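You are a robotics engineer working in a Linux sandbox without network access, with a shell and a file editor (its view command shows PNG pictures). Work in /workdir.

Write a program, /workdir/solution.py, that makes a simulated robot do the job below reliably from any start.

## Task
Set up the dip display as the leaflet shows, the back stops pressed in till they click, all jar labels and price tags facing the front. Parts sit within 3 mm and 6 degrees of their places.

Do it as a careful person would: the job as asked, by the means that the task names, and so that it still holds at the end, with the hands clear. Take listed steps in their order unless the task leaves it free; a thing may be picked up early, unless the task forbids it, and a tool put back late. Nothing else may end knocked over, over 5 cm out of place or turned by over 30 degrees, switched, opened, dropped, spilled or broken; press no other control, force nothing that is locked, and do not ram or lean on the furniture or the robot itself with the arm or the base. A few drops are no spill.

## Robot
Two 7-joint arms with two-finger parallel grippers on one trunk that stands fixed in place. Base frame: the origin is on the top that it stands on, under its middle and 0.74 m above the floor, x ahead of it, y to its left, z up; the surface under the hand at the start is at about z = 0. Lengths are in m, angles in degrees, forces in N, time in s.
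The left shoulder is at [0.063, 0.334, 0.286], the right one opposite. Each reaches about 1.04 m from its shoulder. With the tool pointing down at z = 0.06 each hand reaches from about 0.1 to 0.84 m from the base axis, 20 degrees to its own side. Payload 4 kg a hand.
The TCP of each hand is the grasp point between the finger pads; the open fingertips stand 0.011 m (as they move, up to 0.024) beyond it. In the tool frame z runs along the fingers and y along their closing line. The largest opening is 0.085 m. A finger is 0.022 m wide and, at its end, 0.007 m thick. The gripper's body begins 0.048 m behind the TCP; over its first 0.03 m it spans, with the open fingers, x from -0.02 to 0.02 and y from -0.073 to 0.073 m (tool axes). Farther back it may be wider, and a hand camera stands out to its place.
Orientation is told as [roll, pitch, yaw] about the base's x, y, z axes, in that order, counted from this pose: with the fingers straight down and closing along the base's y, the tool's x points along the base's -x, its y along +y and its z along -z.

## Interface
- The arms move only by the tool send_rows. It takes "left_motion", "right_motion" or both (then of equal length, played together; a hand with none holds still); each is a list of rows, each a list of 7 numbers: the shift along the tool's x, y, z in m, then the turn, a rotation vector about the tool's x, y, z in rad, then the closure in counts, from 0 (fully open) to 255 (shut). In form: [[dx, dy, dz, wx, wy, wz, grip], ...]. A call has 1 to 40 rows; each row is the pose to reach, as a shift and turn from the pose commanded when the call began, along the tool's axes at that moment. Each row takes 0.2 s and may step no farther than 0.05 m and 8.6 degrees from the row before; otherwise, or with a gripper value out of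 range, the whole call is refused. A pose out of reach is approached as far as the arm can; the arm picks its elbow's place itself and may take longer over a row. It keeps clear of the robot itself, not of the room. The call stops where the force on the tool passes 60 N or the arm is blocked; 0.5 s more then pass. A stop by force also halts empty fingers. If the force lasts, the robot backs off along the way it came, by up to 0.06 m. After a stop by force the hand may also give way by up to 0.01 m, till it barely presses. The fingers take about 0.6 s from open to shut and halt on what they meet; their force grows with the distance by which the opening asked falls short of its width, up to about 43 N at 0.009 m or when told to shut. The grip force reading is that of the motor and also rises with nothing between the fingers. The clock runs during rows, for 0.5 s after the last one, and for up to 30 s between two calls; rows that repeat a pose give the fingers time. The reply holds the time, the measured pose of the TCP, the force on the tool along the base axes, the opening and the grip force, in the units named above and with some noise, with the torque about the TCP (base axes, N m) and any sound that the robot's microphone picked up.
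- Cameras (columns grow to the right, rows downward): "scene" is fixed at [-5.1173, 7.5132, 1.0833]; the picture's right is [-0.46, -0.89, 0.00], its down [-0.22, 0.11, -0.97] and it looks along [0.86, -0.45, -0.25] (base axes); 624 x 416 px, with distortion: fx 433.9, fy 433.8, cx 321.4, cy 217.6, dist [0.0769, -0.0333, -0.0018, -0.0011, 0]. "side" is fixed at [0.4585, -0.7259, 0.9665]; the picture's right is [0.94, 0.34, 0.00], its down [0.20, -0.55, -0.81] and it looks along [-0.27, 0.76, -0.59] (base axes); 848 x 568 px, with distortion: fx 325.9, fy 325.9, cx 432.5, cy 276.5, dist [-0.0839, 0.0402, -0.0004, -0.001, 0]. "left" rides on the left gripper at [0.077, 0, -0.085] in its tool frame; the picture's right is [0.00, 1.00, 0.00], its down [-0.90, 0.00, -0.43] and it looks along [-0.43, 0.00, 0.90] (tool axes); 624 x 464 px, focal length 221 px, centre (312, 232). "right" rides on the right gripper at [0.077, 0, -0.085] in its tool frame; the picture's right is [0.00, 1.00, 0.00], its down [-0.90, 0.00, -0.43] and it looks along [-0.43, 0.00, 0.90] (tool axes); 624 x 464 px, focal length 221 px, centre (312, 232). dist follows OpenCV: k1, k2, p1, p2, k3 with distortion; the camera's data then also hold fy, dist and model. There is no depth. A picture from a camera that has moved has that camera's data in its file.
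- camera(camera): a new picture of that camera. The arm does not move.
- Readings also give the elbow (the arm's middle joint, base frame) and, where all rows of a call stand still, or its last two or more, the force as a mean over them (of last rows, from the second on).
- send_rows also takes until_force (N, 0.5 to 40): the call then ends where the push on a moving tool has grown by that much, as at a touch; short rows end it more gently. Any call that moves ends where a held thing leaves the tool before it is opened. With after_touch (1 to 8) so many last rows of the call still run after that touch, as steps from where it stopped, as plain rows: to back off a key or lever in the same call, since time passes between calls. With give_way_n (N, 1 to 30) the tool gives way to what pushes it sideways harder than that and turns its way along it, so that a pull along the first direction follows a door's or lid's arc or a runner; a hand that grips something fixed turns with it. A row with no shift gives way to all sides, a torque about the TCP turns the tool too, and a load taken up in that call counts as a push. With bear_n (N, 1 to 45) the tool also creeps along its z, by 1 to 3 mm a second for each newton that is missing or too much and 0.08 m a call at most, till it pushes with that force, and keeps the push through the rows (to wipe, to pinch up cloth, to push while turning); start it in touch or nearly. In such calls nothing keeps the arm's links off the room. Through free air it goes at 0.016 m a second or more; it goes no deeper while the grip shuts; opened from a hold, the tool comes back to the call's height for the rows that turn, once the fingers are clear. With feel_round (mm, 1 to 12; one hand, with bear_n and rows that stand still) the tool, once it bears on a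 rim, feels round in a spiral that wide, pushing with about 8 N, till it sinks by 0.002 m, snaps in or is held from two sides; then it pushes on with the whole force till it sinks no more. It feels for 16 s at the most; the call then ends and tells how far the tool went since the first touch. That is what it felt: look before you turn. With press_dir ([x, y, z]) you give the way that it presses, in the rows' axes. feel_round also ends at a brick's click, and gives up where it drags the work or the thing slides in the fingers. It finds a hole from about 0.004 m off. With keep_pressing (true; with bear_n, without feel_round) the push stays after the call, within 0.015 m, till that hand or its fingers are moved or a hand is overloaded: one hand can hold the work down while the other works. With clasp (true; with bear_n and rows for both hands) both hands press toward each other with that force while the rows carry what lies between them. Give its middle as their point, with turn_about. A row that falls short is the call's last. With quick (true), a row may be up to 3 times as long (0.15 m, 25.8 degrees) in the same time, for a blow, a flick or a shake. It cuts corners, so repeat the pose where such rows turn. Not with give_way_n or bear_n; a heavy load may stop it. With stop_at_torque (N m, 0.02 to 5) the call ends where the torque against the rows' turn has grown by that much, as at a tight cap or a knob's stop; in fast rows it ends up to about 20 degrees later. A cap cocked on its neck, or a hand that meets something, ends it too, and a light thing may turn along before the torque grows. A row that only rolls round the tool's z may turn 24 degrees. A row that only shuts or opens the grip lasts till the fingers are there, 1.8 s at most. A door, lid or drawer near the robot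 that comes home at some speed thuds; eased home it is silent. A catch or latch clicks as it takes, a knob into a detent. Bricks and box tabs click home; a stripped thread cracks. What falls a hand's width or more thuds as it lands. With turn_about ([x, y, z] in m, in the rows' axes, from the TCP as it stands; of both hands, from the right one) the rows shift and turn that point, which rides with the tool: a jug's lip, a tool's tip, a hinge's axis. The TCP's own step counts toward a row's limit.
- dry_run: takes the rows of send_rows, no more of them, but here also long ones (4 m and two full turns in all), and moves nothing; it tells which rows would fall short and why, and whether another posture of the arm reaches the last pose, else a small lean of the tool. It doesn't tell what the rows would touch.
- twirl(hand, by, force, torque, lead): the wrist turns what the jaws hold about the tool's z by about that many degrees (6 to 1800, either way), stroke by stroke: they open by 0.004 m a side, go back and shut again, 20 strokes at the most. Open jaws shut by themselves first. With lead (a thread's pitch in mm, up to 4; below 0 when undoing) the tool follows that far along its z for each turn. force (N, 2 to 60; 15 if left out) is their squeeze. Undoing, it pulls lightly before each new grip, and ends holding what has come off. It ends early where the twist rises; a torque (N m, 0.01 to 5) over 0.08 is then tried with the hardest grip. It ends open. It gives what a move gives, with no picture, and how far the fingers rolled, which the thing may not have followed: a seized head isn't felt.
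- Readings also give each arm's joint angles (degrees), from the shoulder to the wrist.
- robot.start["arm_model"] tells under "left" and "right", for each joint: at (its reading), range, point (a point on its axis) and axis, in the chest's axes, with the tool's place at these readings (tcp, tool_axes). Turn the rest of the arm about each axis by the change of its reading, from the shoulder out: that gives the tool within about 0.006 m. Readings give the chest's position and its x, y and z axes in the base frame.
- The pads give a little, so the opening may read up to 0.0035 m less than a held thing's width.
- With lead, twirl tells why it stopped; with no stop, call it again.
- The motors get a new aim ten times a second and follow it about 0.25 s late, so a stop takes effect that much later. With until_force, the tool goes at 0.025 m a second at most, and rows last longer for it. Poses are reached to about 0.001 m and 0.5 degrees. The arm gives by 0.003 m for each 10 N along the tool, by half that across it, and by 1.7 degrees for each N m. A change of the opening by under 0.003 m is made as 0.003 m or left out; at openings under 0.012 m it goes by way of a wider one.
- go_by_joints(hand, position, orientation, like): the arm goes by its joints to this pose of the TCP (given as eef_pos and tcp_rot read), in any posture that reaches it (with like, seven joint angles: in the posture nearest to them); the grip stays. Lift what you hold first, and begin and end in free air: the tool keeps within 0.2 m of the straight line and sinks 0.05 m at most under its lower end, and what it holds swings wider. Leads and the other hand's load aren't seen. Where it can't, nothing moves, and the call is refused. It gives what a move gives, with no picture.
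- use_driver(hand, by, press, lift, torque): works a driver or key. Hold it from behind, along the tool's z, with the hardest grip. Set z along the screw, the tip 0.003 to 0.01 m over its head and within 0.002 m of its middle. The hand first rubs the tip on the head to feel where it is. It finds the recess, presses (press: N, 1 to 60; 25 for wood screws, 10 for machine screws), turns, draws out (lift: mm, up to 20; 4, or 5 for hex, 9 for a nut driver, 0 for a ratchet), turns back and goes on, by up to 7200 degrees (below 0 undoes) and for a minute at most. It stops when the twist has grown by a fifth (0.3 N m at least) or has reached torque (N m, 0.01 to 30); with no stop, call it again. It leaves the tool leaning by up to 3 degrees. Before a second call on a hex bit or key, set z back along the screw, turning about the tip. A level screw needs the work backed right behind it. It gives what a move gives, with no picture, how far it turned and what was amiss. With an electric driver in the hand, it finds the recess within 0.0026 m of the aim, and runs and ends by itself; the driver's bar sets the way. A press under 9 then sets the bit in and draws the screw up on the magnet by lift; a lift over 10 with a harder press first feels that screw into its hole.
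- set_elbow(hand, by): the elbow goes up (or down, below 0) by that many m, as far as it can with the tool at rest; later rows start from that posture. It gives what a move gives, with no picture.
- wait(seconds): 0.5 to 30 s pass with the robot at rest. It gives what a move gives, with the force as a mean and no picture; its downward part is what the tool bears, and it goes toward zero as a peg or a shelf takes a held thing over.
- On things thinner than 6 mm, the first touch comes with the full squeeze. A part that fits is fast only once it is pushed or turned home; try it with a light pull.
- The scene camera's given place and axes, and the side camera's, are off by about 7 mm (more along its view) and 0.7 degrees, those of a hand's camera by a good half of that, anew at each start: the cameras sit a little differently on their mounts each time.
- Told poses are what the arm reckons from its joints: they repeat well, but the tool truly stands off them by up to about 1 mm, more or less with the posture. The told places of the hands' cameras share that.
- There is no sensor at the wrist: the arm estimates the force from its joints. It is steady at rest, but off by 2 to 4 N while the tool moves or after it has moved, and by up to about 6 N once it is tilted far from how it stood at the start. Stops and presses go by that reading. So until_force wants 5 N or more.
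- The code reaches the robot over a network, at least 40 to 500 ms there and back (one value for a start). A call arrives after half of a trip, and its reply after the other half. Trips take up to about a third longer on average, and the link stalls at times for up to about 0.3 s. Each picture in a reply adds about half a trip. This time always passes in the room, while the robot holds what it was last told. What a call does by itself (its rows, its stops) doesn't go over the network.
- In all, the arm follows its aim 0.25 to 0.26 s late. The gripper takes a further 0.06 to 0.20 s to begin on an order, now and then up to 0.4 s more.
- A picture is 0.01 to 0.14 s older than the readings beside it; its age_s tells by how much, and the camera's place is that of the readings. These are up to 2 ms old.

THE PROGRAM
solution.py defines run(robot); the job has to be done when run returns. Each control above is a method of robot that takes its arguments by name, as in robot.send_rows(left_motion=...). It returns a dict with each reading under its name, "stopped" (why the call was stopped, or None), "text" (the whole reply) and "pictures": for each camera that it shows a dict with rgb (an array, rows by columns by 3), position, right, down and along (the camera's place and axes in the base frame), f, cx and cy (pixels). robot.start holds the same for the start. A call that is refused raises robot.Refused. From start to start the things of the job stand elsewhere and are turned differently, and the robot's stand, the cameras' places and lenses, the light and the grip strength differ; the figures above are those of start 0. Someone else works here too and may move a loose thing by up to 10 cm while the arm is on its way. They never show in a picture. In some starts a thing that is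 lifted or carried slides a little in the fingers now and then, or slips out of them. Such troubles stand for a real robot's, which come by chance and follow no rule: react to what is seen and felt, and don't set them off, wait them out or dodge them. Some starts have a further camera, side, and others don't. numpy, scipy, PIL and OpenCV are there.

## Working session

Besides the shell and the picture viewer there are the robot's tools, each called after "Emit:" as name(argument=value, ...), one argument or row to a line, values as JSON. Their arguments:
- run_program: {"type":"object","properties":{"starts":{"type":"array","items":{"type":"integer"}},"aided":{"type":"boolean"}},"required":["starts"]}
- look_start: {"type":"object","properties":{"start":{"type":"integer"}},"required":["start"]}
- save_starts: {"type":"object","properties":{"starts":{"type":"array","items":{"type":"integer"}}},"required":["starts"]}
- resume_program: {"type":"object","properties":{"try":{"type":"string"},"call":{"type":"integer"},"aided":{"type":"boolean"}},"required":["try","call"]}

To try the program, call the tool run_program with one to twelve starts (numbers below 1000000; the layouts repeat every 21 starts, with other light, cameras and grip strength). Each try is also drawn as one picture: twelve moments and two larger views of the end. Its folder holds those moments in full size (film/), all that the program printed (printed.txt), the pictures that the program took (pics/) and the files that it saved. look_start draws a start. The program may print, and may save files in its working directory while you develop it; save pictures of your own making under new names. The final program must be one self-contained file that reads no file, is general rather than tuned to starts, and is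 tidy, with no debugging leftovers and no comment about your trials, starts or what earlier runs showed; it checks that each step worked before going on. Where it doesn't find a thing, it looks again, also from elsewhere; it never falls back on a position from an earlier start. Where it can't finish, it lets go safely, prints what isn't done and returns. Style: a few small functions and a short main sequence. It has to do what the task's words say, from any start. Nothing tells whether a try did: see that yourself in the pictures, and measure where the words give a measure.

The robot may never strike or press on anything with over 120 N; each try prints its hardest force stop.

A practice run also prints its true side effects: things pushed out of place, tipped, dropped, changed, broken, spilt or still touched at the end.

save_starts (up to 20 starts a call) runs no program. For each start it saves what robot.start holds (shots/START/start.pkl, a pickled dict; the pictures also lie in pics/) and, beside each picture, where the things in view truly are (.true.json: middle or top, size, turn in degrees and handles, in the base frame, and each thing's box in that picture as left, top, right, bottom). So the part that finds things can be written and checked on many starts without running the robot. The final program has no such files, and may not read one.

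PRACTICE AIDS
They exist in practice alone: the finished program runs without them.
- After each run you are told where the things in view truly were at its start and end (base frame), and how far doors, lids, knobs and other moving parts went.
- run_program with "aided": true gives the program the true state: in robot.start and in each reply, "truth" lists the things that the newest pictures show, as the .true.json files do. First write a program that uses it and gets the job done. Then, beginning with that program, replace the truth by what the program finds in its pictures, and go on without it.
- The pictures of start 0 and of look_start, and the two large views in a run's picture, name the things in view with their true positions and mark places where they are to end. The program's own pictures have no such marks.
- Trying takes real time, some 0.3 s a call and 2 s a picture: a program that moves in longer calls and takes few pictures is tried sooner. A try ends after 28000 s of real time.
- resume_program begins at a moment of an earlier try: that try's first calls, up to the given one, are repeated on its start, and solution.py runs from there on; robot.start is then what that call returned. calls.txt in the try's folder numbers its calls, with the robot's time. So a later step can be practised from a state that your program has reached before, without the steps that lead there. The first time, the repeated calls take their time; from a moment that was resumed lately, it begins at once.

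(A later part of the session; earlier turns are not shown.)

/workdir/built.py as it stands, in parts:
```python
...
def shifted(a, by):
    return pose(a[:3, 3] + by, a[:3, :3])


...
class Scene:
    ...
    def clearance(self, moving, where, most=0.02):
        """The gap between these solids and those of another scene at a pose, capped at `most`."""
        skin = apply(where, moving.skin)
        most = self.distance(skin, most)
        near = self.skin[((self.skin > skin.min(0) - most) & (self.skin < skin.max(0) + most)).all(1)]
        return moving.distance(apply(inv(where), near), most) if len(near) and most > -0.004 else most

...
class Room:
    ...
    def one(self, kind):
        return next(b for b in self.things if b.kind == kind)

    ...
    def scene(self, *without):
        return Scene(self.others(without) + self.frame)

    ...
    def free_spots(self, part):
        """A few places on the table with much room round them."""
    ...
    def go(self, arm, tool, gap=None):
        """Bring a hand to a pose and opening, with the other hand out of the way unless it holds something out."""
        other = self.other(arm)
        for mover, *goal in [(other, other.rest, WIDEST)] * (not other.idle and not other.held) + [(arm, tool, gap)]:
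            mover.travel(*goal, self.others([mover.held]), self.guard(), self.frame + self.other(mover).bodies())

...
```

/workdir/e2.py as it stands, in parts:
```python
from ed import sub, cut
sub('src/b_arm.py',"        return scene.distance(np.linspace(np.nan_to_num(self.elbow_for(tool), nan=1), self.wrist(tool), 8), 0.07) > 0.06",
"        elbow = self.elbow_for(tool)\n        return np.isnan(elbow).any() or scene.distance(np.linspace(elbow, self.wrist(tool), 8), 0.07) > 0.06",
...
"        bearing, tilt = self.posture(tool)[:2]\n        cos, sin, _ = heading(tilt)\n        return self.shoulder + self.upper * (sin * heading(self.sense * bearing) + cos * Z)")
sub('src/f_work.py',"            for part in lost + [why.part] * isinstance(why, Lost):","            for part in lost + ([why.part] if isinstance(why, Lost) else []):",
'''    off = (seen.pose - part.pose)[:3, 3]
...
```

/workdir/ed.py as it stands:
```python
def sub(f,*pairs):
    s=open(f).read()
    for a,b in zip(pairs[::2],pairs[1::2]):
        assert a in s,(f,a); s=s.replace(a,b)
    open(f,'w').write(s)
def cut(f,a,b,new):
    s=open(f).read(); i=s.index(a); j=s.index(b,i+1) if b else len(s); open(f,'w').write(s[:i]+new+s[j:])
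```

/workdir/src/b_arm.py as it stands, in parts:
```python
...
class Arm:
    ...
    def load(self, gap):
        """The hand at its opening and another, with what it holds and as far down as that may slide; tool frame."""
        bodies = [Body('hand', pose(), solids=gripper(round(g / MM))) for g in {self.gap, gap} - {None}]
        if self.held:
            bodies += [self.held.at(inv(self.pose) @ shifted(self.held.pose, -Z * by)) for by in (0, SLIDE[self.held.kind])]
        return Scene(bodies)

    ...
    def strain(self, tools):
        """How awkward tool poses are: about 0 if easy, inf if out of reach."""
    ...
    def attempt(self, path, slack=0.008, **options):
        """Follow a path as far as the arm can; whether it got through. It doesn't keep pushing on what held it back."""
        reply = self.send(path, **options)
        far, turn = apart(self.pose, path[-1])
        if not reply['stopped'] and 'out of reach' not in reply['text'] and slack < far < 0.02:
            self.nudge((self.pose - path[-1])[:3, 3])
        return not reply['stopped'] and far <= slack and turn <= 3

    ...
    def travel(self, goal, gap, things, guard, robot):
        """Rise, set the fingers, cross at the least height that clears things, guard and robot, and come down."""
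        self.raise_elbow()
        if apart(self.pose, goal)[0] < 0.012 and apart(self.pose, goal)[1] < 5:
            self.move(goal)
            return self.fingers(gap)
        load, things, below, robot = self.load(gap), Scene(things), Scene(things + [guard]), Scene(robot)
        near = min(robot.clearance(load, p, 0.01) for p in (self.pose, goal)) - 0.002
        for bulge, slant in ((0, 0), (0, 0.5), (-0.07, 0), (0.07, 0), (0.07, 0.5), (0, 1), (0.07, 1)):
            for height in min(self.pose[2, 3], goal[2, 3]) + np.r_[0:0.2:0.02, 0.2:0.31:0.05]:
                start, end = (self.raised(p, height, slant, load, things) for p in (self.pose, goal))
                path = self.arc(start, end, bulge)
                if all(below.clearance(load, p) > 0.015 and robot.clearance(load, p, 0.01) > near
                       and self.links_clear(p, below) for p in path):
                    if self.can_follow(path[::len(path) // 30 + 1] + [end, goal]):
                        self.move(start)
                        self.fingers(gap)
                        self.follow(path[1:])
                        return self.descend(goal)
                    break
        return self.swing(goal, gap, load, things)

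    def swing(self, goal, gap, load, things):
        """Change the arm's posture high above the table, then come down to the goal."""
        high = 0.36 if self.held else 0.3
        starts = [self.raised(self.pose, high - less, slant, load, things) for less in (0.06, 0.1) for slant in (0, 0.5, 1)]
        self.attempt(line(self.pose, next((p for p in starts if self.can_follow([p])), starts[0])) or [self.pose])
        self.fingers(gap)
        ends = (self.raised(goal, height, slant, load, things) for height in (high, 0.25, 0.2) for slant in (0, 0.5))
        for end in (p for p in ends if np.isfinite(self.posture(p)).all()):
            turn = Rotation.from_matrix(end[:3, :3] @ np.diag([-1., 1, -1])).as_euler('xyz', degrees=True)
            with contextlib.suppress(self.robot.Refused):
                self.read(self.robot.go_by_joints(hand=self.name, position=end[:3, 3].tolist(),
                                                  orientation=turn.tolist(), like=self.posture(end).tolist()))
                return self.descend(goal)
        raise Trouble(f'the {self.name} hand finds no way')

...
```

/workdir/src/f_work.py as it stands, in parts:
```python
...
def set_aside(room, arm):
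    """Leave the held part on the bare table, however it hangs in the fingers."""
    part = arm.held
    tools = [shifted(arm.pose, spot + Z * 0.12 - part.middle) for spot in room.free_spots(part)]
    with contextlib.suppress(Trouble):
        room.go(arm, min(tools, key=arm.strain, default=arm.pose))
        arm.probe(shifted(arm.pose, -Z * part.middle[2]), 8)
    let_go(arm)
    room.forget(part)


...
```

```bash
cd /workdir; sed -n 471,504p runs/034_start203/log.txt | cut -c1-330 | sed 's/  */ /g'; awk '/^--- 844 /,/^--- 850 /' runs/034_start203/texts.txt | cut -c1-500; awk '/^--- 839 /,/^--- 843 /' runs/034_start203/texts.txt | grep -v "torque\|grip_force\|chest" | cut -c1-300
```

```text
 = next_move green tag@[360.4 240.7 0.3]/60 [ 126.1 -317.9 5.5]/-0.0 -> 6.3 green tag@[360.4 240.7 0.3]/60 left grasp(w56 [ 9. 1. 55.] lean24) [ 126.1 -317.9 5.5]/-0.0 None (1.4s)
 > pick #826 t=1238 left green tag@[360.4 240.7 0.3]/60 grasp(w56 [ 9. 1. 55.] lean24)
 #830 t=1246 send_rows left 12 [371.5 265.3 95.6] F [0.5, 0.2, 2.1] gap 0.0608 
 look #831 left (pick) green tag true-est [-0.4 0.4 -0.3] yaw 0.1 tilt 0
 = align green tag@[360.4 240.7 0.3]/60 -> [ 0.3 -2. -0.7]/0.1 (0.1s)
 #833 t=1249 send_rows left 10 [364. 246.6 54.1] F [0.7, 0.7, 0.3] gap 0.0608 
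 > put #838 t=1254 left [ 126.1 -317.9 5.5]/-0.0
 > swing #838 t=1254 left [ 140.2 -317.1 90.9]/5.1 None <<run_path>.Scene object at 0x7fe25897fdd0> <<run_path>.Scene object at 0x7fe25897fd50>
 #841 t=1265 go_by_joints left [ 140. -317.5 249.4] F [0.2, 0.1, 1.4] gap 0.0562 
 #842 t=1267 send_rows left 12 [ 140.6 -317.5 208.6] F [0.0, -0.3, 1.0] gap 0.0562 
 look #843 left (put) green tag* true-est [1.7 0.1 0.9] yaw -0.0 tilt 0
 = align base@[ 240. -249.9 0.4]/-0 -> [ 0.6 0.2 -1.1]/-0.2 (0.2s)
 #844 dry left hand would fall short: row 1, 2, 3 (row 1: the arm would meet the other arm; short by 0.006 m and 0.0 degrees; another postur
 #845 dry left hand would fall short: row 1, 2, 3 (row 1: the arm would meet the other arm; short by 0.006 m and 0.0 degrees; another postur
 #846 dry left hand would fall short: row 1, 2, 3 (row 1: the arm would meet the other arm; short by 0.005 m and 1.0 degrees; another postur
 #847 dry left hand would fall short: row 1, 2, 3 (row 1: the arm would meet the other arm; short by 0.004 m and 2.0 degrees; another postur
 #848 dry left hand would fall short: row 1, 2, 3 (row 1: the arm would meet the other arm; short by 0.006 m and 0.0 degrees; another postur
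 #849 dry left hand would fall short: row 1, 2, 3 (row 1: the arm would meet the other arm; short by 0.007 m and 1.0 degrees; no clear postu
 !! put: Trouble the hand cannot lower the green tag
!! fill: Trouble the hand cannot lower the green tag
Mishap: the hand cannot lower the green tag
> set_aside #849 t=1267 left
 #853 t=1275 send_rows left 12 [369.3 239.8 152.9] F [0.3, -0.4, 1.5] gap 0.0562 
 #854 t=1280 send_rows left 8 [370.3 239.4 73.4] F [2.2, -1.8, 2.5] gap 0.0562 stopped in row 19 (left hand): touch 
> find #856 t=1282 green tag@[363.2 238.8 18.6]/0
 look #861 left (peek) 
 look #865 left (peek) 
 look #868 left (peek) 
 look #871 left (peek) 
 = resting [] green tag@[363.2 238.8 18.6]/0 [363.2 245.3 32.9] -> green tag@[359.4 247.8 4.4]/-168 up[-1. -0. -0.] (13.0s)
 look #874 left (peek) 
 look #876 left (peek) 
 = by_label [] green tag@[359.4 247.8 4.4]/-168 up[-1. -0. -0.] -> green tag@[359.4 247.8 4.4]/-168 up[-1. -0. -0.] (0.0s)
> fill #876 t=1315 green tag@[-114. -68. 5.]/0
--- 844 dry_run [('left_motion', 3)]
left hand would fall short: row 1, 2, 3 (row 1: the arm would meet the other arm; short by 0.006 m and 0.0 degrees; another posture of the arm reaches the last pose)
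--- 845 dry_run [('left_motion', 3)]
left hand would fall short: row 1, 2, 3 (row 1: the arm would meet the other arm; short by 0.006 m and 0.0 degrees; another posture of the arm reaches the last pose)
--- 846 dry_run [('left_motion', 3)]
left hand would fall short: row 1, 2, 3 (row 1: the arm would meet the other arm; short by 0.005 m and 1.0 degrees; another posture of the arm reaches the last pose)
--- 847 dry_run [('left_motion', 3)]
left hand would fall short: row 1, 2, 3 (row 1: the arm would meet the other arm; short by 0.004 m and 2.0 degrees; another posture of the arm reaches the last pose)
--- 848 dry_run [('left_motion', 3)]
left hand would fall short: row 1, 2, 3 (row 1: the arm would meet the other arm; short by 0.006 m and 0.0 degrees; another posture of the arm reaches the last pose)
--- 849 dry_run [('left_motion', 3)]
left hand would fall short: row 1, 2, 3 (row 1: the arm would meet the other arm; short by 0.007 m and 1.0 degrees; no clear posture reaches the last pose from here; it does with the tool turned by [-14.0, -1.0, 6.0] degrees about the base axes)
--- 850 dry_run [('left_motion', 26)]
--- 839 dry_run [('left_motion', 1)]
every row is in reach
--- 840 send_rows [('left_motion', 6)]
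t: 1260.5
left_eef_pos: [0.3639, 0.2464, 0.2994]
left_tcp_rot: [-0.1, -24.2, -115.0]
left_ft_force: [0.6, 0.9, -0.2]
left_finger_gap: 0.0562
left_joint angles: [16.2, 9.5, 25.2, 103.6, -24.0, 83.0, -49.6]
left_elbow: [0.131, 0.3161, 0.7]
right_eef_pos: [-0.0628, -0.668, 0.3396]
right_tcp_rot: [0.0, 0.3, 69.8]
right_ft_force: [-0.3, -0.5, -1.1]
right_finger_gap: 0.0851
right_joint angles: [-63.9, 8.1, 54.0, 94.8, -6.7, 80.2, 8.6]
right_elbow: [0.081, -0.3908, 0.7021]
left joints allow a turn about the tool's z of: [230.0, -130.0]
--- 841 go_by_joints [('hand', 'left'), ('position', 3), ('orientation', 3), ('like', 7)]
t: 1264.7
left_eef_pos: [0.14, -0.3175, 0.2494]
left_tcp_rot: [-0.2, -24.0, -174.9]
left_ft_force: [0.2, 0.1, 1.4]
left_finger_gap: 0.0562
left_joint angles: [72.7, 57.7, 3.3, 28.4, -26.3, 99.4, -79.0]
left_elbow: [0.1709, -0.008, 0.511]
right_eef_pos: [-0.0628, -0.668, 0.3397]
right_tcp_rot: [0.0, 0.3, 69.8]
right_ft_force: [-0.3, -0.5, -1.1]
right_finger_gap: 0.0851
right_joint angles: [-63.9, 8.1, 54.0, 94.8, -6.7, 80.2, 8.6]
right_elbow: [0.081, -0.3908, 0.7021]
--- 842 send_rows [('left_motion', 32), ('until_force', 12)]
t: 1267.0
left_eef_pos: [0.1406, -0.3175, 0.2086]
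left_tcp_rot: [-0.2, -24.0, -174.9]
left_ft_force: [0.0, -0.3, 1.0]
left_finger_gap: 0.0562
left_joint angles: [72.0, 57.8, 0.3, 35.6, -23.6, 92.3, -76.8]
left_elbow: [0.1751, -0.0069, 0.51]
left hand out of reach, approached as far as the arm can: row 9 (row 9: the arm would meet the other arm; short by 0.004 m and 0.0 degrees)
right_eef_pos: [-0.0628, -0.668, 0.3396]
right_tcp_rot: [0.0, 0.3, 69.8]
right_ft_force: [-0.3, -0.5, -1.0]
right_finger_gap: 0.0851
right_joint angles: [-63.9, 8.1, 54.0, 94.8, -6.7, 80.2, 8.6]
right_elbow: [0.081, -0.3908, 0.7021]
left joints allow a turn about the tool's z of: [0.0, 0.0]
--- 843 camera [('camera', 'left')]
```

```bash
cd /workdir; sed -n 564,600p runs/034_start207/log.txt | cut -c1-250 | sed 's/  */ /g'; grep -l "cannot lower" runs/*/log.txt; for f in runs/0[2-3]*/log.txt; do grep -H "next_move.*tag.*\[ *12[4-8].* -\?31[6-9]" $f | grep -o "^runs/[^/]*\|-> .*" | tr '\n' ' ' | sed 's/[a-z]* tag@[^/]*\/[-0-9]*//g; s/None//g; s/  */ /g' | cut -c1-250; echo; done | grep .
```

```text
 = next_move green tag@[241.4 200.3 1.2]/-0 [ 126.6 -317.4 5.5]/0.1 -> 7.57 green tag@[241.4 200.3 1.2]/-0 left grasp(w56 [ 9. 1. 55.] lean24) [ 126.6 -317.4 5.5]/0.1 None (0.8s)
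 > pick #1003 t=1659 left green tag@[241.4 200.3 1.2]/-0 grasp(w56 [ 9. 1. 55.] lean24)
 #1013 t=1690 send_rows left 12 [268.6 202.5 96.7] F [1.8, -0.8, 2.1] gap 0.0612 
 look #1014 left (pick) green tag true-est [-0.3 -0.3 -1.2] yaw 0.0 tilt 0
 = align green tag@[241.4 200.3 1.2]/-0 -> [-0.8 -0.7 -1.3]/0.1 (0.1s)
 #1016 t=1693 send_rows left 10 [248.4 201.6 54.1] F [0.7, -0.7, 0.8] gap 0.0612 
 > put #1021 t=1699 left [ 126.6 -317.4 5.5]/0.1
 > swing #1021 t=1699 left [ 140.3 -316.3 91.3]/5.1 None <<run_path>.Scene object at 0x7f7262274fd0> <<run_path>.Scene object at 0x7f7262275050>
 #1024 t=1709 go_by_joints left [ 139.7 -316.3 249.8] F [1.5, -0.2, -0.8] gap 0.0563 
 #1025 t=1716 send_rows left 12 [ 140.8 -316.4 91.3] F [0.4, -0.5, 0.9] gap 0.0563 
 look #1026 left (put) green tag* true-est [-0.1 0.1 0.4] yaw -0.2 tilt 0
 = align base@[ 240.5 -249.3 0.1]/0 -> [-0.2 -0.2 -0.1]/0.0 (0.2s)
 #1031 t=1722 send_rows left 12 [ 134.7 -316.9 64. ] F [-0.4, -0.8, 0.9] gap 0.0563 
 = insert left [ 135.4 -317. 63.6]/5.1 0.004 -> None (0.0s)
 > press #1033 t=1724 green tag@[ 126.5 -317.6 4.9]/0
 #1039 t=1735 send_rows left 12 [ 133.5 -290.7 101.3] F [0.3, -0.3, 1.3] gap 0.0 
 look #1040 left (press) green tag true-est [-0.6 -0.4 0.1] yaw -0.1 tilt 0
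 = align green tag@[ 126.5 -317.6 4.9]/0 -> [-0. 0.6 1.3]/-0.1 (0.3s)
 #1044 t=1741 send_rows left 10 [ 133.8 -290.4 70.4] F [0.4, 0.0, 1.1] gap 0.0 stopped in row 6 (left hand): touch 
> check #1046 t=1742 
 look #1051 left (peek) green tag true-est [-0.1 -0.7 -0.1] yaw 0.0 tilt 0
 = align base@[ 239.9 -249.3 -0.7]/-0 -> [ 0. -0.2 -3. ]/0.1 (0.5s)
 = measure divider@[ 240.3 -351.2 8. ]/0 -> divider@[ 240.4 -351.7 10.1]/-0 (0.1s)
 = measure divider@[ 240.2 -283.2 7.9]/0 -> divider@[ 238.9 -288.5 10.2]/-0 up[-0.02 -0.11 0.99] (0.1s)
 = measure divider@[ 240.2 -215.2 7.7]/0 -> divider@[ 239.3 -208.8 11.3]/0 up[-0.02 0.14 0.99] (0.1s)
 = measure divider@[ 240.2 -147.2 7.6]/0 -> divider@[ 239.8 -146.6 9. ]/0 (0.1s)
 = measure fence@[ 153.2 -249.2 5.8]/0 -> fence@[ 152.7 -248.8 8.3]/-0 (0.1s)
 = measure red jar@[ 241.6 -181.3 19.8]/0 -> red jar@[ 240.9 -181.2 19.8]/0 (0.1s)
 = measure yellow jar@[ 241.7 -249.2 19.8]/0 -> yellow jar@[ 241.6 -248.9 19.8]/0 (0.1s)
 = measure green jar@[ 184.8 -317.2 19.9]/0 -> green jar@[ 185.6 -316.7 19.9]/0 (0.1s)
 = measure red jar@[ 184.7 -181.2 19.7]/0 -> red jar@[ 184.7 -181.3 19.7]/0 (0.1s)
 = measure yellow jar@[ 184.7 -249.2 19.8]/0 -> yellow jar@[ 185.1 -249.2 19.8]/0 (0.1s)
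 = measure green jar@[ 241.8 -317.2 19.9]/0 -> green jar@[ 241.8 -316.9 19.9]/0 (0.1s)
 = measure yellow tag@[ 126.2 -249.2 4.8]/0 -> yellow tag@[ 126. -249.2 8. ]/0 (0.1s)
 = measure red tag@[ 126.2 -181.2 4.7]/0 -> red tag@[ 126.2 -181.3 3.2]/0 (0.1s)
 = measure green tag@[ 126.3 -317.2 4.9]/0 -> green tag@[ 126. -316.1 4.1]/0 (0.1s)
> fill #1051 t=1748 flag@[80. 0. 6.]/0
runs/029_start142/log.txt
runs/034_start194/log.txt
runs/034_start202/log.txt
runs/034_start203/log.txt
runs/034_start207/log.txt
runs/020_start22 -> 14.1 right grasp(w9 [ 0. 0. 55.] lean1) [360. 240. 0.]/60.0 (51.8s) runs/020_start22 -> 6.72 left grasp(w56 [ 9. 0. 51.] lean24) [ 126.2 -318. 5.5]/-0.0 (4.1s) runs/020_start22 -> 23 left grasp(w56 [10. 0. 49.] lean34) [ 126.5 -31
runs/020_start26 -> 6.68 right grasp(w56 [ 9. -1. 55.] lean24) [125.5 318.1 4.1]/0.1 (4.3s) 
runs/023_start22 -> 14.9 right grasp(w9 [ 0. 0. 44.] lean1) [360. 240. 0.]/60.0 (31.4s) runs/023_start22 -> 6.29 left grasp(w56 [ 9. 1. 55.] lean24) [ 125.8 -318.6 5. ]/-0.1 (2.2s) 
runs/023_start26 -> 6.69 right grasp(w56 [ 9. -1. 55.] lean24) [125.3 318. 3.8]/0.0 (2.8s) runs/023_start26 -> 16.6 right grasp(w56 [ 9. -1. 55.] lean24) [125. 318.4 3.6]/-0.2 (67.6s) 
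runs/026_start73 -> 15.3 right grasp(w9 [ 0. 0. 44.] lean1) [240. 240. 0.]/-60.0 (25.5s) runs/026_start73 -> 6.4 left grasp(w56 [ 9. 1. 55.] lean24) [ 126.5 -318.2 4.6]/-0.1 (1.7s) 
runs/027_start94 -> 7.8 right grasp(w56 [12. 0. 49.] lean34) [ 126.6 -317.3 5.7]/0.0 (1.2s) 
runs/029_start123 -> 14.8 right grasp(w9 [ 0. 0. 44.] lean1) [360. 200. 0.]/60.0 (9.7s) runs/029_start123 -> 6.31 left grasp(w56 [ 9. 1. 55.] lean24) [ 125.9 -317.6 5. ]/-0.1 (1.2s) 
runs/029_start142 -> 7.64 right grasp(w56 [ 9. -1. 55.] lean24) [126.3 317.8 4.7]/-0.0 (1.7s) runs/029_start142 -> inf (8.2s) runs/029_start142 -> 6.54 right grasp(w56 [ 9. -1. 55.] lean24) [126.7 318. 5.1]/-0.1 (1.3s) 
runs/034_start190 -> 14.8 right grasp(w9 [ 0. 0. 44.] lean1) [360. 240. 0.]/60.0 (14.1s) runs/034_start190 -> 6.28 left grasp(w56 [ 9. 1. 55.] lean24) [ 126.1 -318. 5.1]/-0.1 (1.7s) 
runs/034_start194 -> 7.66 right grasp(w56 [ 9. -1. 55.] lean24) [126.8 318. 5.2]/-0.1 (2.8s) runs/034_start194 -> inf (11.6s) runs/034_start194 -> 6.57 right grasp(w56 [ 9. -1. 55.] lean24) [126.3 318. 5.2]/-0.0 (2.4s) 
runs/034_start199 -> 15.2 right grasp(w9 [ 0. 0. 44.] lean1) [160. 200. 0.]/-60.0 (13.9s) runs/034_start199 -> 7.77 left grasp(w56 [ 9. 1. 55.] lean24) [ 126.6 -318. 4.8]/-0.2 (0.7s) 
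runs/034_start202 -> 7.66 right grasp(w56 [ 9. -1. 55.] lean24) [126.7 317.9 5.5]/-0.0 (2.6s) runs/034_start202 -> inf (10.7s) runs/034_start202 -> 6.54 right grasp(w56 [ 9. -1. 55.] lean24) [127.9 318.3 5.4]/-0.2 (2.2s) 
runs/034_start203 -> 14.7 right grasp(w9 [ 0. 0. 44.] lean1) [360. 240. 0.]/60.0 (14.2s) runs/034_start203 -> 6.3 left grasp(w56 [ 9. 1. 55.] lean24) [ 126.1 -317.9 5.5]/-0.0 (1.4s) runs/034_start203 -> -6.36 up[-1. -0. -0.] left grasp(w9 [ 0. 0. 44.
runs/034_start205 -> 6.67 right grasp(w56 [ 9. -1. 55.] lean24) [126.7 317.3 6.4]/0.0 (2.7s) 
runs/034_start207 -> 14.8 right grasp(w9 [ 0. 0. 44.] lean1) [360. 200. 0.]/60.0 (12.2s) runs/034_start207 -> 6.28 left grasp(w56 [ 9. 1. 55.] lean24) [ 125.7 -318.3 5.5]/-0.0 (1.7s) runs/034_start207 -> inf (9.1s) runs/034_start207 -> 6.57 left gras
```

```bash
cd /workdir; awk '/^--- 853 /,/^--- 857 /' runs/034_start203/texts.txt | grep -v "right_\|grip_force\|chest" | cut -c1-400; echo; grep -B12 -A3 "Mishap: the fingers missed" runs/034_start196/log.txt | cut -c1-220 | sed 's/  */ /g'; echo; grep -B14 -A3 "Mishap: the left hand finds" runs/034_start199/log.txt | cut -c1-220 | sed 's/  */ /g'
```

```text
--- 853 send_rows [('left_motion', 4), ('until_force', 12)]
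t: 1275.4
left_eef_pos: [0.3693, 0.2398, 0.1529]
left_tcp_rot: [0.0, -24.1, -174.9]
left_ft_force: [0.3, -0.4, 1.5]
left_torque: [0.13, -0.06, -0.14]
left_finger_gap: 0.0562
left_joint angles: [15.5, 30.2, 7.9, 102.9, -9.8, 71.1, -7.9]
left_elbow: [0.266, 0.2779, 0.649]
left joints allow a turn about the tool's z of: [270.0, -230.0]
--- 854 send_rows [('left_motion', 24), ('until_force', 8)]
t: 1279.7
left_eef_pos: [0.3703, 0.2394, 0.0734]
left_tcp_rot: [0.1, -21.7, -174.8]
left_ft_force: [2.2, -1.8, 2.5]
left_torque: [0.16, 0.12, -0.24]
left_finger_gap: 0.0562
left_joint angles: [15.2, 37.2, 6.8, 108.7, -11.4, 56.1, -6.0]
left_elbow: [0.3079, 0.268, 0.6199]
left joints allow a turn about the tool's z of: [270.0, -230.0]
stopped in row 19 (left hand): the force on the tool changed by as much as was asked; the commanded pose now lies on the row's line, as far along as the tool got
--- 855 send_rows [('left_motion', 2)]
t: 1280.9
left_eef_pos: [0.3694, 0.2398, 0.0729]
left_tcp_rot: [0.1, -21.8, -174.8]
left_ft_force: [0.3, -0.1, 1.9]
left_mean force: [0.4, -0.31, 2.13]
left_torque: [0.16, -0.16, 0.04]
left_finger_gap: 0.0612
left_joint angles: [15.1, 37.3, 6.8, 108.8, -11.4, 55.9, -5.9]
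left_elbow: [0.3078, 0.2691, 0.6199]
left joints allow a turn about the tool's z of: [270.0, -230.0]
--- 856 send_rows [('left_motion', 3)]
t: 1282.0
left_eef_pos: [0.3863, 0.2415, 0.1147]
left_tcp_rot: [0.1, -21.8, -174.8]
left_ft_force: [0.4, -0.1, -0.4]
left_torque: [0.09, 0.07, -0.23]
left_finger_gap: 0.0612
left_joint angles: [14.9, 34.0, 7.5, 103.8, -10.1, 64.1, -7.0]
left_elbow: [0.2891, 0.2741, 0.634]
left joints allow a turn about the tool's z of: [260.0, -230.0]
--- 857 dry_run [('left_motion', 7)]

 = align yellow tag@[ 176.2 -100.8 5. ]/0 -> [0.9 0.7 0.7]/-0.1 (0.3s)
 #724 t=1028 send_rows left 10 [ 177. -101. 70.7] F [1.2, 0.0, 1.0] gap 0.0 stopped in row 6 (left hand): touch 
> fill #726 t=1030 red tag@[-114. 68. 5.]/0
 = next_move red tag@[ 184.6 -347.7 6.9]/-4 [176.8 -32.5 5.3]/-0.0 -> 4.07 red tag@[ 184.6 -347.7 6.9]/-4 left grasp(w56 [ 1. 0. 52.] lean4) [176.8 -32.5 5.3]/-0.0 None (3.5s)
 > pick #726 t=1030 left red tag@[ 184.6 -347.7 6.9]/-4 grasp(w56 [ 1. 0. 52.] lean4)
 #731 t=1040 send_rows left 12 [ 189.1 -347.8 104.4] F [-0.1, -0.3, -1.0] gap 0.0612 
 look #732 left (pick) red tag true-est [ 0.5 1.6 -1.9] yaw 0.0 tilt 0
 = align red tag@[ 184.6 -347.7 6.9]/-4 -> [1.5 0.9 2.6]/0.0 (0.1s)
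 = measure red tag@[ 186.1 -346.8 6.2]/-4 -> red tag@[ 186.1 -346.7 4.6]/-4 (0.1s)
 #734 t=1042 send_rows left 10 [ 186.6 -345.9 56.7] F [0.8, -1.1, 0.0] gap 0.0612 
 !! pick: Trouble the fingers missed the red tag
!! fill: Trouble the fingers missed the red tag
Mishap: the fingers missed the red tag
> fill #736 t=1044 red tag@[-114. 68. 5.]/0
 = next_move red tag@[ 186.1 -346.8 6.2]/-4 [176.8 -32.5 5.3]/-0.0 -> 4.26 red tag@[ 186.1 -346.8 6.2]/-4 left grasp(w9 [ 0. 0. 55.] lean1) [176.8 -32.5 5.3]/-0.0 None (2.4s)
 > pick #736 t=1044 left red tag@[ 186.1 -346.8 6.2]/-4 grasp(w9 [ 0. 0. 55.] lean1)

 = align yellow tag@[ 125.9 -249.6 4.5]/-0 -> [-0.7 -0.5 -0.1]/0.1 (0.4s)
 #763 t=1177 send_rows left 10 [ 122.6 -227.2 71.5] F [-1.4, 1.3, 2.0] gap 0.0 stopped in row 6 (left hand): touch 
> fill #765 t=1179 red tag@[-114. 68. 5.]/0
 = next_move red tag@[ 123. -493.5 5.9]/-28 [ 125.8 -181.8 4.5]/-0.0 -> 6.67 red tag@[ 123. -493.5 5.9]/-28 left grasp(w9 [ 0. 29. 53.] lean21) [ 125.8 -181.8 4.5]/-0.0 None (0.2s)
 > pick #765 t=1179 left red tag@[ 123. -493.5 5.9]/-28 grasp(w9 [ 0. 29. 53.] lean21)
 #766 dry left hand would fall short: row 11, 12, 13, 14, 15, 16, 17, 18, 19, 20 (row 11: joint 4 at its end (1 is at the shoulder); short b
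 #767 dry left hand would fall short: row 10, 11, 12, 13, 14, 15, 16, 17, 18, 19, 20, 21 (row 10: joint 4 at its end (1 is at the shoulder);
 #768 dry left hand would fall short: row 14, 15, 16, 17, 18, 19, 20 (row 14: joint 4 at its end (1 is at the shoulder); short by 0.019 m an
 #769 dry left hand would fall short: row 12, 13, 14, 15, 16, 17, 18, 19, 20, 21, 22 (row 12: joint 4 at its end (1 is at the shoulder); sho
 > swing #769 t=1179 left [ 144.7 -453.6 101.1]/-118.0 0.019 <<run_path>.Scene object at 0x7f91eb35c750> <<run_path>.Scene object at 0x7f91eb35c7d0>
 #770 dry left hand would fall short: row 1 (row 1: the arm would meet the other arm; short by 0.026 m and 0.0 degrees; another posture of t
 !! swing: Trouble the left hand finds no way
 !! pick: Trouble the left hand finds no way
!! fill: Trouble the left hand finds no way
Mishap: the left hand finds no way
> fill #773 t=1185 red tag@[-114. 68. 5.]/0
 = next_move red tag@[ 123. -493.5 5.9]/-28 [ 125.8 -181.8 4.5]/-0.0 -> 9.43 red tag@[ 123. -493.5 5.9]/-28 right grasp(w56 [ 9. -1. 55.] lean24) [ 125.8 -181.8 4.5]/-0.0 None (1.6s)
 > pick #773 t=1185 right red tag@[ 123. -493.5 5.9]/-28 grasp(w56 [ 9. -1. 55.] lean24)
```

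```bash
cd /workdir; for s in 190 199; do awk '/> fill .*flag/{f=1} f' runs/034_start$s/log.txt | grep -v "measure [dfrgy][ierl][^a]" | cut -c1-220 | sed 's/  */ /g'; done; grep -h "measure flag" runs/034*/log.txt | cut -c1-150
```

```text
> fill #958 t=1483 flag@[80. 0. 6.]/0
 = next_move flag@[ 158.4 -676.2 6.5]/97 [ 321.4 -249. 5. ]/0.1 -> 1.16 flag@[ 158.4 -676.2 6.5]/97 right grasp(w4 [ 0. 0. 145.] lean0) [ 321.4 -249. 5. ]/0.1 None (0.2s)
 > pick #958 t=1483 right flag@[ 158.4 -676.2 6.5]/97 grasp(w4 [ 0. 0. 145.] lean0)
 look #967 right (pick) flag true-est [ 0.6 1.1 -1. ] yaw -0.2 tilt 2
 = align flag@[ 158.4 -676.2 6.5]/97 -> [-0.8 1.4 -3.7]/0.2 (0.1s)
 = measure flag@[ 160.2 -674.1 5.8]/97 -> flag@[ 160.3 -674.4 5.9]/97 (0.1s)
 #969 t=1506 send_rows right 10 [ 160.8 -673.9 150.9] F [-0.4, 2.4, 0.4] gap 0.0155 
 > put #974 t=1511 right [ 321.4 -249. 5. ]/0.1
 #978 t=1520 send_rows right 12 [ 322.2 -248.7 209.9] F [-1.9, 2.8, -0.1] gap 0.0047 
 look #979 right (put) flag* true-est [-0.2 0.9 -0.6] yaw 0.1 tilt 0
 = align base@[ 241.4 -249.1 -1.1]/0 -> [-0.2 -0.6 1.2]/-0.1 (0.4s)
 #984 t=1527 send_rows right 12 [ 321.4 -250.8 151.5] F [-1.2, 0.5, -0.4] gap 0.0047 stopped in row 15 (right hand): touch 
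 = insert right [ 321.1 -250.1 150. ]/-90.0 8.67e-19 -> None (0.0s)
> check #989 t=1531 
 look #994 right (peek) flag true-est [-0.9 -2.9 1.2] yaw 0.0 tilt 2
 = align base@[ 240.7 -250.2 -0.5]/-0 -> [0.5 0.5 0.2]/-0.1 (0.5s)
 = measure flag@[ 320.9 -250.1 5.2]/-0 -> flag@[ 321.2 -250.4 4.8]/-0 (0.1s)
!! check: Trouble the flag is 3 mm out of place
Mishap: the flag is 3 mm out of place
> fill #994 t=1536 flag@[80. 0. 6.]/0
 = next_move flag@[ 321.2 -250.4 4.8]/-0 [ 320.9 -250.1 5.2]/-0.1 -> 0.352 flag@[ 321.2 -250.4 4.8]/-0 right grasp(w4 [ 0. 3. 144.] lean10) [ 320.9 -250.1 5.2]/-0.1 None (0.0s)
 > pick #994 t=1536 right flag@[ 321.2 -250.4 4.8]/-0 grasp(w4 [ 0. 3. 144.] lean10)
 look #1000 right (pick) flag true-est [-1.4 0.2 1.7] yaw 0.3 tilt 2
 = align flag@[ 321.2 -250.4 4.8]/-0 -> [-0.7 0.1 -0.8]/0.1 (0.5s)
 = measure flag@[ 320.8 -250. 5. ]/-0 -> flag@[ 320.4 -250. 5.2]/0 (0.1s)
 #1002 t=1549 send_rows right 10 [ 321.1 -253.2 148.9] F [0.4, 1.5, -0.5] gap 0.0164 
 > put #1007 t=1554 right [ 320.9 -250.1 5.2]/-0.1
 #1011 t=1559 send_rows right 12 [ 320.8 -246. 208.8] F [-0.6, 0.8, -0.5] gap 0.0047 
 look #1012 right (put) flag* true-est [-0.6 0.3 1. ] yaw 0.1 tilt 0
 = align base@[ 240.4 -249.7 -0.8]/-0 -> [-0.2 0. 0.2]/0.0 (0.4s)
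 #1017 t=1566 send_rows right 12 [ 320.8 -247.5 149.1] F [-1.9, 1.7, -0.1] gap 0.0047 stopped in row 15 (right hand): touch 
 = insert right [ 321.2 -247.9 149.3]/89.9 0 -> None (0.0s)
> check #1022 t=1570 
 look #1027 right (peek) flag true-est [2.1 0.1 1.4] yaw 0.1 tilt 3
 = align base@[ 240.3 -249.6 -0.9]/-0 -> [ 0.4 -0.4 0.3]/-0.0 (0.5s)
 = measure flag@[ 321. -250.6 5.7]/-0 -> flag@[ 321.1 -250.5 5.4]/-0 (0.1s)
!! check: Trouble the flag is 3 mm out of place
Mishap: the flag is 3 mm out of place
> fill #1027 t=1575 flag@[80. 0. 6.]/0
 = next_move flag@[ 321.1 -250.5 5.4]/-0 [ 320.6 -250.2 5.8]/-0.0 -> 0.203 flag@[ 321.1 -250.5 5.4]/-0 right grasp(w4 [ 0. 0. 145.] lean0) [ 320.6 -250.2 5.8]/-0.0 None (0.0s)
 > pick #1027 t=1575 right flag@[ 321.1 -250.5 5.4]/-0 grasp(w4 [ 0. 0. 145.] lean0)
 look #1033 right (pick) flag true-est [-1.3 0.2 1.2] yaw 0.0 tilt 3
 = align flag@[ 321.1 -250.5 5.4]/-0 -> [ 0. -0.3 0.1]/0.0 (0.5s)
 = measure flag@[ 321.2 -250.7 5.1]/-0 -> flag@[ 321.2 -250.6 5.2]/-0 (0.1s)
 #1035 t=1590 send_rows right 10 [ 327.7 -250.2 150.6] F [-0.9, 2.2, -0.3] gap 0.0161 
 > put #1040 t=1595 right [ 320.6 -250.2 5.8]/-0.0
 #1044 t=1600 send_rows right 12 [ 321.1 -249.6 204.5] F [-0.1, 0.3, -1.8] gap 0.0047 
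 look #1045 right (put) flag* true-est [0. 0.7 0.9] yaw 0.2 tilt 0
 = align base@[ 240.7 -250.4 -0.4]/-0 -> [-0.3 -0.2 -0.2]/0.0 (0.4s)
 #1050 t=1606 send_rows right 12 [ 320.7 -250. 148.8] F [0.0, 1.6, 0.2] gap 0.0047 stopped in row 14 (right hand): touch 
 = insert right [ 320.8 -249.9 149.4]/-90.0 5.55e-17 -> None (0.0s)
> check #1055 t=1611 
 look #1060 right (peek) flag true-est [-0.6 0. 1. ] yaw 0.0 tilt 0
 = align base@[ 240.5 -250.5 -0.6]/-0 -> [0.3 0.9 0.6]/-0.1 (0.5s)
 = measure flag@[ 320.3 -249.9 5.5]/-0 -> flag@[ 320.7 -249.7 5.1]/0 (0.1s)
END t=1626 cpu=215 calls=1064
> fill #828 t=1274 flag@[80. 0. 6.]/0
 = next_move flag@[ 88.6 -699.7 5.2]/62 [ 319.6 -250.4 5.2]/-0.1 -> 1.17 flag@[ 88.6 -699.7 5.2]/62 right grasp(w4 [ 0. 0. 145.] lean0) [ 319.6 -250.4 5.2]/-0.1 None (0.2s)
 > pick #828 t=1274 right flag@[ 88.6 -699.7 5.2]/62 grasp(w4 [ 0. 0. 145.] lean0)
 look #837 right (pick) flag true-est [-1.9 0.9 0.3] yaw -0.1 tilt 2
 = align flag@[ 88.6 -699.7 5.2]/62 -> [ 1.1 0.8 -6.8]/-0.1 (0.1s)
 = measure flag@[ 88.1 -699. 5.9]/62 -> flag@[ 87.9 -699.1 5.8]/62 (0.1s)
 #839 t=1298 send_rows right 10 [ 88.5 -698.3 150. ] F [0.5, -1.9, -0.7] gap 0.0161 
 > put #844 t=1303 right [ 319.6 -250.4 5.2]/-0.1
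 #848 t=1312 send_rows right 12 [ 320.1 -250.1 208.3] F [0.3, -3.2, -1.0] gap 0.0049 
 look #849 right (put) flag* true-est [-1. 1.1 0. ] yaw 0.3 tilt 0
 = align base@[ 239.6 -250.4 -0.6]/-0 -> [2.1 1. 1. ]/-0.1 (0.4s)
 #854 t=1320 send_rows right 12 [ 321.4 -250.1 164.6] F [1.4, -1.6, -0.7] gap 0.0049 stopped in row 12 (right hand): touch 
 #855 t=1325 send_rows right feel [ 323. -252.3 150.7] F [0.4, -1.7, 0.8] gap 0.0049 stopped in row 3 (right hand): it sank and bears again, or is held from two sides 
 = insert right [ 321.6 -249.8 149.7]/-90.2 8.67e-19 -> None (0.0s)
> check #860 t=1330 
 look #865 right (peek) flag true-est [-1.4 2.9 0.6] yaw 0.2 tilt 3
 = align base@[ 241.2 -249.8 0. ]/-0 -> [ 0. -0.2 -0.3]/-0.0 (0.5s)
 = measure flag@[ 321.2 -250.2 5.9]/-0 -> flag@[ 321.3 -249.8 5.4]/-0 (0.1s)
!! check: Trouble the flag is 3 mm out of place
Mishap: the flag is 3 mm out of place
> fill #865 t=1335 flag@[80. 0. 6.]/0
 = next_move flag@[ 321.3 -249.8 5.4]/-0 [ 321.2 -250.2 5.9]/-0.2 -> 0.245 flag@[ 321.3 -249.8 5.4]/-0 right grasp(w4 [ 0. 0. 145.] lean0) [ 321.2 -250.2 5.9]/-0.2 None (0.0s)
 > pick #865 t=1335 right flag@[ 321.3 -249.8 5.4]/-0 grasp(w4 [ 0. 0. 145.] lean0)
 look #870 right (pick) flag true-est [-1.7 -0.3 1.2] yaw 0.1 tilt 3
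 = align flag@[ 321.3 -249.8 5.4]/-0 -> [0.4 0.1 0. ]/-0.0 (0.5s)
 = measure flag@[ 321.5 -249.9 5.6]/-0 -> flag@[ 321.6 -249.9 5.6]/0 (0.1s)
 #872 t=1344 send_rows right 10 [ 321.7 -243.8 149.9] F [-0.3, -3.4, -0.2] gap 0.0161 
 > put #877 t=1349 right [ 321.2 -250.2 5.9]/-0.2
 #881 t=1355 send_rows right 12 [ 321.2 -249.3 209.7] F [0.8, -1.6, -0.9] gap 0.0049 
 look #882 right (put) flag* true-est [-0.7 0.8 1.2] yaw 0.0 tilt 1
 = align base@[ 241.5 -250. 0.2]/-0 -> [0. 0.1 0.5]/-0.0 (0.4s)
 #887 t=1362 send_rows right 12 [ 321.7 -249.2 149.8] F [2.1, -1.2, 0.9] gap 0.0049 stopped in row 15 (right hand): touch 
 = insert right [ 321.9 -249.7 150.4]/-90.2 0 -> None (0.0s)
> check #892 t=1366 
 look #897 right (peek) flag true-est [-1.6 -0.1 0.5] yaw 0.2 tilt 0
 = align base@[ 241.5 -250. 0.4]/-0 -> [-0. 0.4 -0.1]/-0.0 (0.5s)
 = measure flag@[ 321. -250. 5.6]/-0 -> flag@[ 321.2 -249.9 5.2]/-0 (0.1s)
END t=1382 cpu=168 calls=901
  = measure flag@[ 160.2 -674.1    5.8]/97 -> flag@[ 160.3 -674.4    5.9]/97 (0.1s)
 = measure flag@[ 320.9 -250.1    5.2]/-0 -> flag@[ 321.2 -250.4    4.8]/-0 (0.1s)
  = measure flag@[ 320.8 -250.     5. ]/-0 -> flag@[ 320.4 -250.     5.2]/0 (0.1s)
 = measure flag@[ 321.  -250.6    5.7]/-0 -> flag@[ 321.1 -250.5    5.4]/-0 (0.1s)
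  = measure flag@[ 321.2 -250.7    5.1]/-0 -> flag@[ 321.2 -250.6    5.2]/-0 (0.1s)
 = measure flag@[ 320.3 -249.9    5.5]/-0 -> flag@[ 320.7 -249.7    5.1]/0 (0.1s)
  = measure flag@[ 157.2 -160.9    7.5]/80 -> flag@[ 157.1 -161.2    7.5]/80 (0.1s)
 = measure flag@[320.7 249.6   5.9]/-0 -> flag@[320.8 249.8   5.5]/-0 (0.1s)
  = measure flag@[ 236.8 -550.     6.2]/86 -> flag@[ 236.8 -550.3    6.2]/85 (0.1s)
 = measure flag@[ 370.3 -100.5    6.5]/0 -> flag@[ 370.3 -100.2    6.4]/0 (0.1s)
  = measure flag@[  88.1 -699.     5.9]/62 -> flag@[  87.9 -699.1    5.8]/62 (0.1s)
 = measure flag@[ 321.2 -250.2    5.9]/-0 -> flag@[ 321.3 -249.8    5.4]/-0 (0.1s)
  = measure flag@[ 321.5 -249.9    5.6]/-0 -> flag@[ 321.6 -249.9    5.6]/0 (0.1s)
 = measure flag@[ 321.  -250.     5.6]/-0 -> flag@[ 321.2 -249.9    5.2]/-0 (0.1s)
  = measure flag@[ 247.2 -654.7    6. ]/96 -> flag@[ 247.2 -654.3    6.1]/96 (0.1s)
 = measure flag@[ 370.  -199.9    5.3]/0 -> flag@[ 369.9 -199.8    4.9]/0 (0.1s)
  = measure flag@[ 158.6 -175.2    6.8]/92 -> flag@[ 158.7 -175.4    6.7]/92 (0.1s)
 = measure flag@[320.6 249.5   5.4]/-0 -> flag@[320.9 249.4   5. ]/-0 (0.1s)
  = measure flag@[ 239.3 -641.9    6.8]/101 -> flag@[ 239.3 -641.8    6.8]/102 (0.1s)
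 = measure flag@[ 370.6 -199.9    6.1]/-0 -> flag@[ 370.5 -199.8    5.7]/-0 (0.1s)
  = measure flag@[ 148.  -141.9    6.8]/81 -> flag@[ 148.1 -142.1    6.7]/81 (0.1s)
 = measure flag@[320.9 249.1   5.6]/0 -> flag@[321.3 249.3   5.4]/0 (0.1s)
  = measure flag@[ 125.3 -675.9    6.7]/89 -> flag@[ 125.2 -675.9    6.7]/88 (0.1s)
 = measure flag@[ 320.1 -250.2    5.5]/-0 -> flag@[ 320.3 -250.     5.1]/0 (0.1s)
```

```bash
cd /workdir; awk '/^--- 733 /,/^--- 737 /' runs/034_start196/texts.txt | grep -v "right_\|grip_force\|chest" | cut -c1-300
```

```text
--- 733 send_rows [('left_motion', 1)]
t: 1040.6
left_eef_pos: [0.1899, -0.3481, 0.0844]
left_tcp_rot: [-0.2, -4.2, 176.1]
left_ft_force: [1.0, -0.7, 0.9]
left_torque: [0.17, 0.24, 0.22]
left_finger_gap: 0.0612
left_joint angles: [79.1, 67.2, 7.3, 33.0, -10.8, 81.6, -70.6]
left_elbow: [0.139, -0.0503, 0.4483]
left joints allow a turn about the tool's z of: [150.0, -110.0]
--- 734 send_rows [('left_motion', 6), ('until_force', 10)]
t: 1042.4
left_eef_pos: [0.1866, -0.3459, 0.0567]
left_tcp_rot: [-0.3, -4.2, 175.6]
left_ft_force: [0.8, -1.1, 0.0]
left_torque: [0.1, 0.24, 0.19]
left_finger_gap: 0.0612
left_joint angles: [79.4, 68.2, 7.1, 36.0, -10.7, 77.8, -69.8]
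left_elbow: [0.137, -0.0531, 0.4421]
left joints allow a turn about the tool's z of: [150.0, -110.0]
--- 735 send_rows [('left_motion', 1)]
t: 1043.2
left_eef_pos: [0.1863, -0.345, 0.0558]
left_tcp_rot: [-0.3, -4.2, 175.6]
left_ft_force: [0.3, -0.4, 0.6]
left_torque: [0.03, 0.07, 0.12]
left_finger_gap: 0.0612
left_joint angles: [79.4, 67.8, 7.1, 36.8, -10.7, 77.2, -69.8]
left_elbow: [0.137, -0.0521, 0.4439]
left joints allow a turn about the tool's z of: [140.0, -110.0]
--- 736 send_rows [('left_motion', 2)]
t: 1044.1
left_eef_pos: [0.1902, -0.347, 0.1031]
left_tcp_rot: [-0.3, -3.7, 176.1]
left_ft_force: [0.4, 0.0, -0.5]
left_torque: [-0.1, 0.09, 0.15]
left_finger_gap: 0.0612
left_joint angles: [79.2, 66.1, 7.4, 31.8, -10.3, 83.8, -70.9]
left_elbow: [0.138, -0.047, 0.455]
left joints allow a turn about the tool's z of: [150.0, -110.0]
--- 737 dry_run [('left_motion', 16)]
```

```bash
cd /workdir; cat > e9.py <<'EOF'
from ed import *
sub('src/b_arm.py',
"""'out of reach' not in reply['text'] and slack < far < 0.02:
""",
"""'out of reach' not in reply['text'] and slack < far < 0.02 and self.force @ self.force > 4 ** 2:
""",
"((0, 0), (0, 0.5), (-0.07, 0), (0.07, 0), (0.07, 0.5), (0, 1), (0.07, 1))",
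"((0, 0), (0, 0.2), (0, 0.5), (-0.07, 0), (0.07, 0), (0.07, 0.5), (0, 1), (0.07, 1))",
"for less in (0.06, 0.1) for slant in (0, 0.5, 1)]",
"for less in (0.06, 0.1) for slant in (0, 0.2, 0.5, 1)]",
"for height in (high, 0.25, 0.2) for slant in (0, 0.5))",
"for slant in (0.2, 0.5, 0) for height in (high, 0.25, 0.2))")
sub('src/f_work.py',
"""    part = arm.held
    tools = [shifted(arm.pose, spot + Z * 0.12 - part.middle) for spot in room.free_spots(part)]
    with contextlib.suppress(Trouble):
        room.go(arm, min(tools, key=arm.strain, default=arm.pose))
""",
"""    part, scene, load = arm.held, room.scene(arm.held, room.one('table')), arm.load(None)
    tools = [shifted(arm.pose, spot + Z * 0.12 - part.middle) for spot in room.free_spots(part)]
    tool = min(tools, key=lambda t: arm.strain(t) - 100 * scene.clearance(load, shifted(t, -Z * 0.1)), default=arm.pose)
    with contextlib.suppress(Trouble):
        room.go(arm, tool)
""")
EOF
python e9.py; cut -c1-200 mkres.py; sed -n 440,471p runs/034_start203/log.txt | cut -c1-160 | sed 's/  */ /g'
```

```text
# usage: mkres.py run n [tails...]: solution.py that goes on from look n of a run
import sys,pickle,base64,os,glob
from dev import looks, ld
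run,n=sys.argv[1],int(sys.argv[2]); L=looks(run); d=L[n]
cal={x['arm']:(x['mount'],x['gain']) for k,x in L.items() if k<=n}
st=ld('shots/%d/start.pkl'%(int(d['run'].split('start')[1])%21%20))
import collections,numpy as np
have=collections.Counter((k,c) for k,c,*_ in d['things']); lost=[]
for m in [m for m in L if m<n][::-1]:
    miss=collections.Counter((k,c) for k,c,*_ in L[m]['things'])-have
    if miss:
        v=d['told']; spot=eval(os.environ.get('AT','0,0')); P=np.eye(4); P[:2,3]=spot
        lost=[(k,c,P) for k,c in miss]; break
blob=base64.b64encode(pickle.dumps(dict(lost=lost,things=d['things'],cal=cal,model=st['arm_model'],chest=st['chest position']))).decode()
open('tail_res.py','w').write(f'''import pickle,base64
_ST=pickle.loads(base64.b64decode({blob!r}))
def _restore(room):
    W=[Body(k,p,c) for k,c,p,_,_ in _ST['things']]; W[0].pose=W[1].pose
    for b,(_,_,_,h,s) in zip(W,_ST['things']): b.holder=None if h is None else W[h]; b.seat=None if s is None else SEATS['base'][s]
    room.things=W
    for k,c,p in _ST['lost']: room.missing.append([Body(k,p,c)])
    for a in room.arms: a.mount,a.gain=_ST['cal'][a.name]; a.closure=int(np.clip(round(255*(1-a.gap/WIDEST)),0,255))
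Room.survey=_restore
_complete=complete
def complete(room,steps):
    if empty(room,sum(STEPS[:len(steps)+1],[])) or len(steps)==7: _complete(room,steps)
_init=Room.__init__
def _init2(s,robot):
    robot.start.setdefault('arm_model',_ST['model']); robot.start.setdefault('chest position',_ST['chest']); _init(s,robot)
Room.__init__=_init2
''')
os.system('python mk.py tail_res.py '+' '.join(sys.argv[3:])+' tail_log.py')
k=list(L).index(n); calls=[l for l in open(d['run']+'/calls.txt') if 'camera' in l]; print(d['run'],calls[k][:80])
 = measure yellow jar@[ 185.1 -250.1 20.4]/-0 -> yellow jar@[ 185.4 -250.4 20.4]/-0 (0.1s)
 = measure green jar@[ 241.6 -318. 20. ]/-0 -> green jar@[ 241.8 -318. 20. ]/-0 (0.1s)
 = measure green jar@[ 184.6 -318. 20.3]/-0 -> green jar@[ 183.9 -317.7 20.3]/-0 (0.1s)
> fill #771 t=1120 green tag@[-114. -68. 5.]/0
 = next_move green tag@[ 66.1 -639.8 5.3]/22 [ 126.1 -317.9 5.5]/-0.0 -> 14.7 green tag@[ 66.1 -639.8 5.3]/22 right grasp(w9 [ 0. 0. 44.] lean1) [36
 > pick #771 t=1120 right green tag@[ 66.1 -639.8 5.3]/22 grasp(w9 [ 0. 0. 44.] lean1)
 #777 t=1147 send_rows right 12 [ 66.3 -638.8 93.8] F [-0.7, 0.0, -0.5] gap 0.0186 
 look #778 right (pick) green tag true-est [-1.1 0.8 -0.3] yaw 0.2 tilt 0
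 = align green tag@[ 66.1 -639.8 5.3]/22 -> [-1.2 0.2 0.5]/0.0 (0.1s)
 = measure green tag@[ 65. -639.6 5.9]/22 -> green tag@[ 65.3 -640.4 6.5]/22 (0.1s)
 #780 t=1150 send_rows right 10 [ 65. -639.6 49.4] F [-0.4, -0.2, -0.2] gap 0.0186 
 > put #785 t=1155 right [360. 240. 0.]/60.0
 #786 dry right hand would fall short: row 24, 25, 26 (row 24: joint 6 at its end (1 is at the shoulder); short by 0.038 m and 1.0 degrees; 
 #787 dry right hand would fall short: row 24, 25, 26 (row 24: joint 6 at its end (1 is at the shoulder); short by 0.038 m and 1.0 degrees; 
 #788 dry right hand would fall short: row 25, 26 (row 25: joint 6 at its end (1 is at the shoulder); short by 0.029 m and 1.0 degrees; anot
 #789 dry right hand would fall short: row 24, 25, 26 (row 24: joint 6 at its end (1 is at the shoulder); short by 0.038 m and 1.0 degrees; 
 > swing #789 t=1155 right [359.4 240.4 70.1]/-30.0 None <<run_path>.Scene object at 0x7fe25897e350> <<run_path>.Scene object at 0x7fe25897e6d0>
 #792 t=1167 go_by_joints right [359.9 240.5 249.7] F [1.0, -0.5, 0.3] gap 0.0087 
 #793 t=1175 send_rows right 12 [359.7 240.6 70.5] F [0.3, -0.3, 0.2] gap 0.0087 
 #798 t=1179 send_rows right 10 [359.9 241.1 43.9] F [-1.1, -1.7, 0.2] gap 0.0087 stopped in row 8 (right hand): touch 
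> find #800 t=1182 green tag@[360. 240. 0.]/60
 look #805 right (peek) 
 look #808 right (peek) 
 look #816 left (peek) 
 look #819 left (peek) 
 = resting [] green tag@[360. 240. 0.]/60 [356.9 237.7 32.7] -> green tag@[360.4 240.7 0.3]/60 (14.0s)
 #820 t=1230 set_elbow left 0.020521992627441032 [460.6 162.4 222.6] F [0.8, -1.1, 1.0] gap 0.0847 
 look #823 left (peek) 
 look #826 left (peek) 
 = by_label [] green tag@[360.4 240.7 0.3]/60 -> green tag@[360.4 240.7 0.3]/60 (0.0s)
> fill #826 t=1238 green tag@[-114. -68. 5.]/0
 = next_move green tag@[360.4 240.7 0.3]/60 [ 126.1 -317.9 5.5]/-0.0 -> 6.3 green tag@[360.4 240.7 0.3]/60 left grasp(w56 [ 9. 1. 55.] lean24) [ 126.1 -
```

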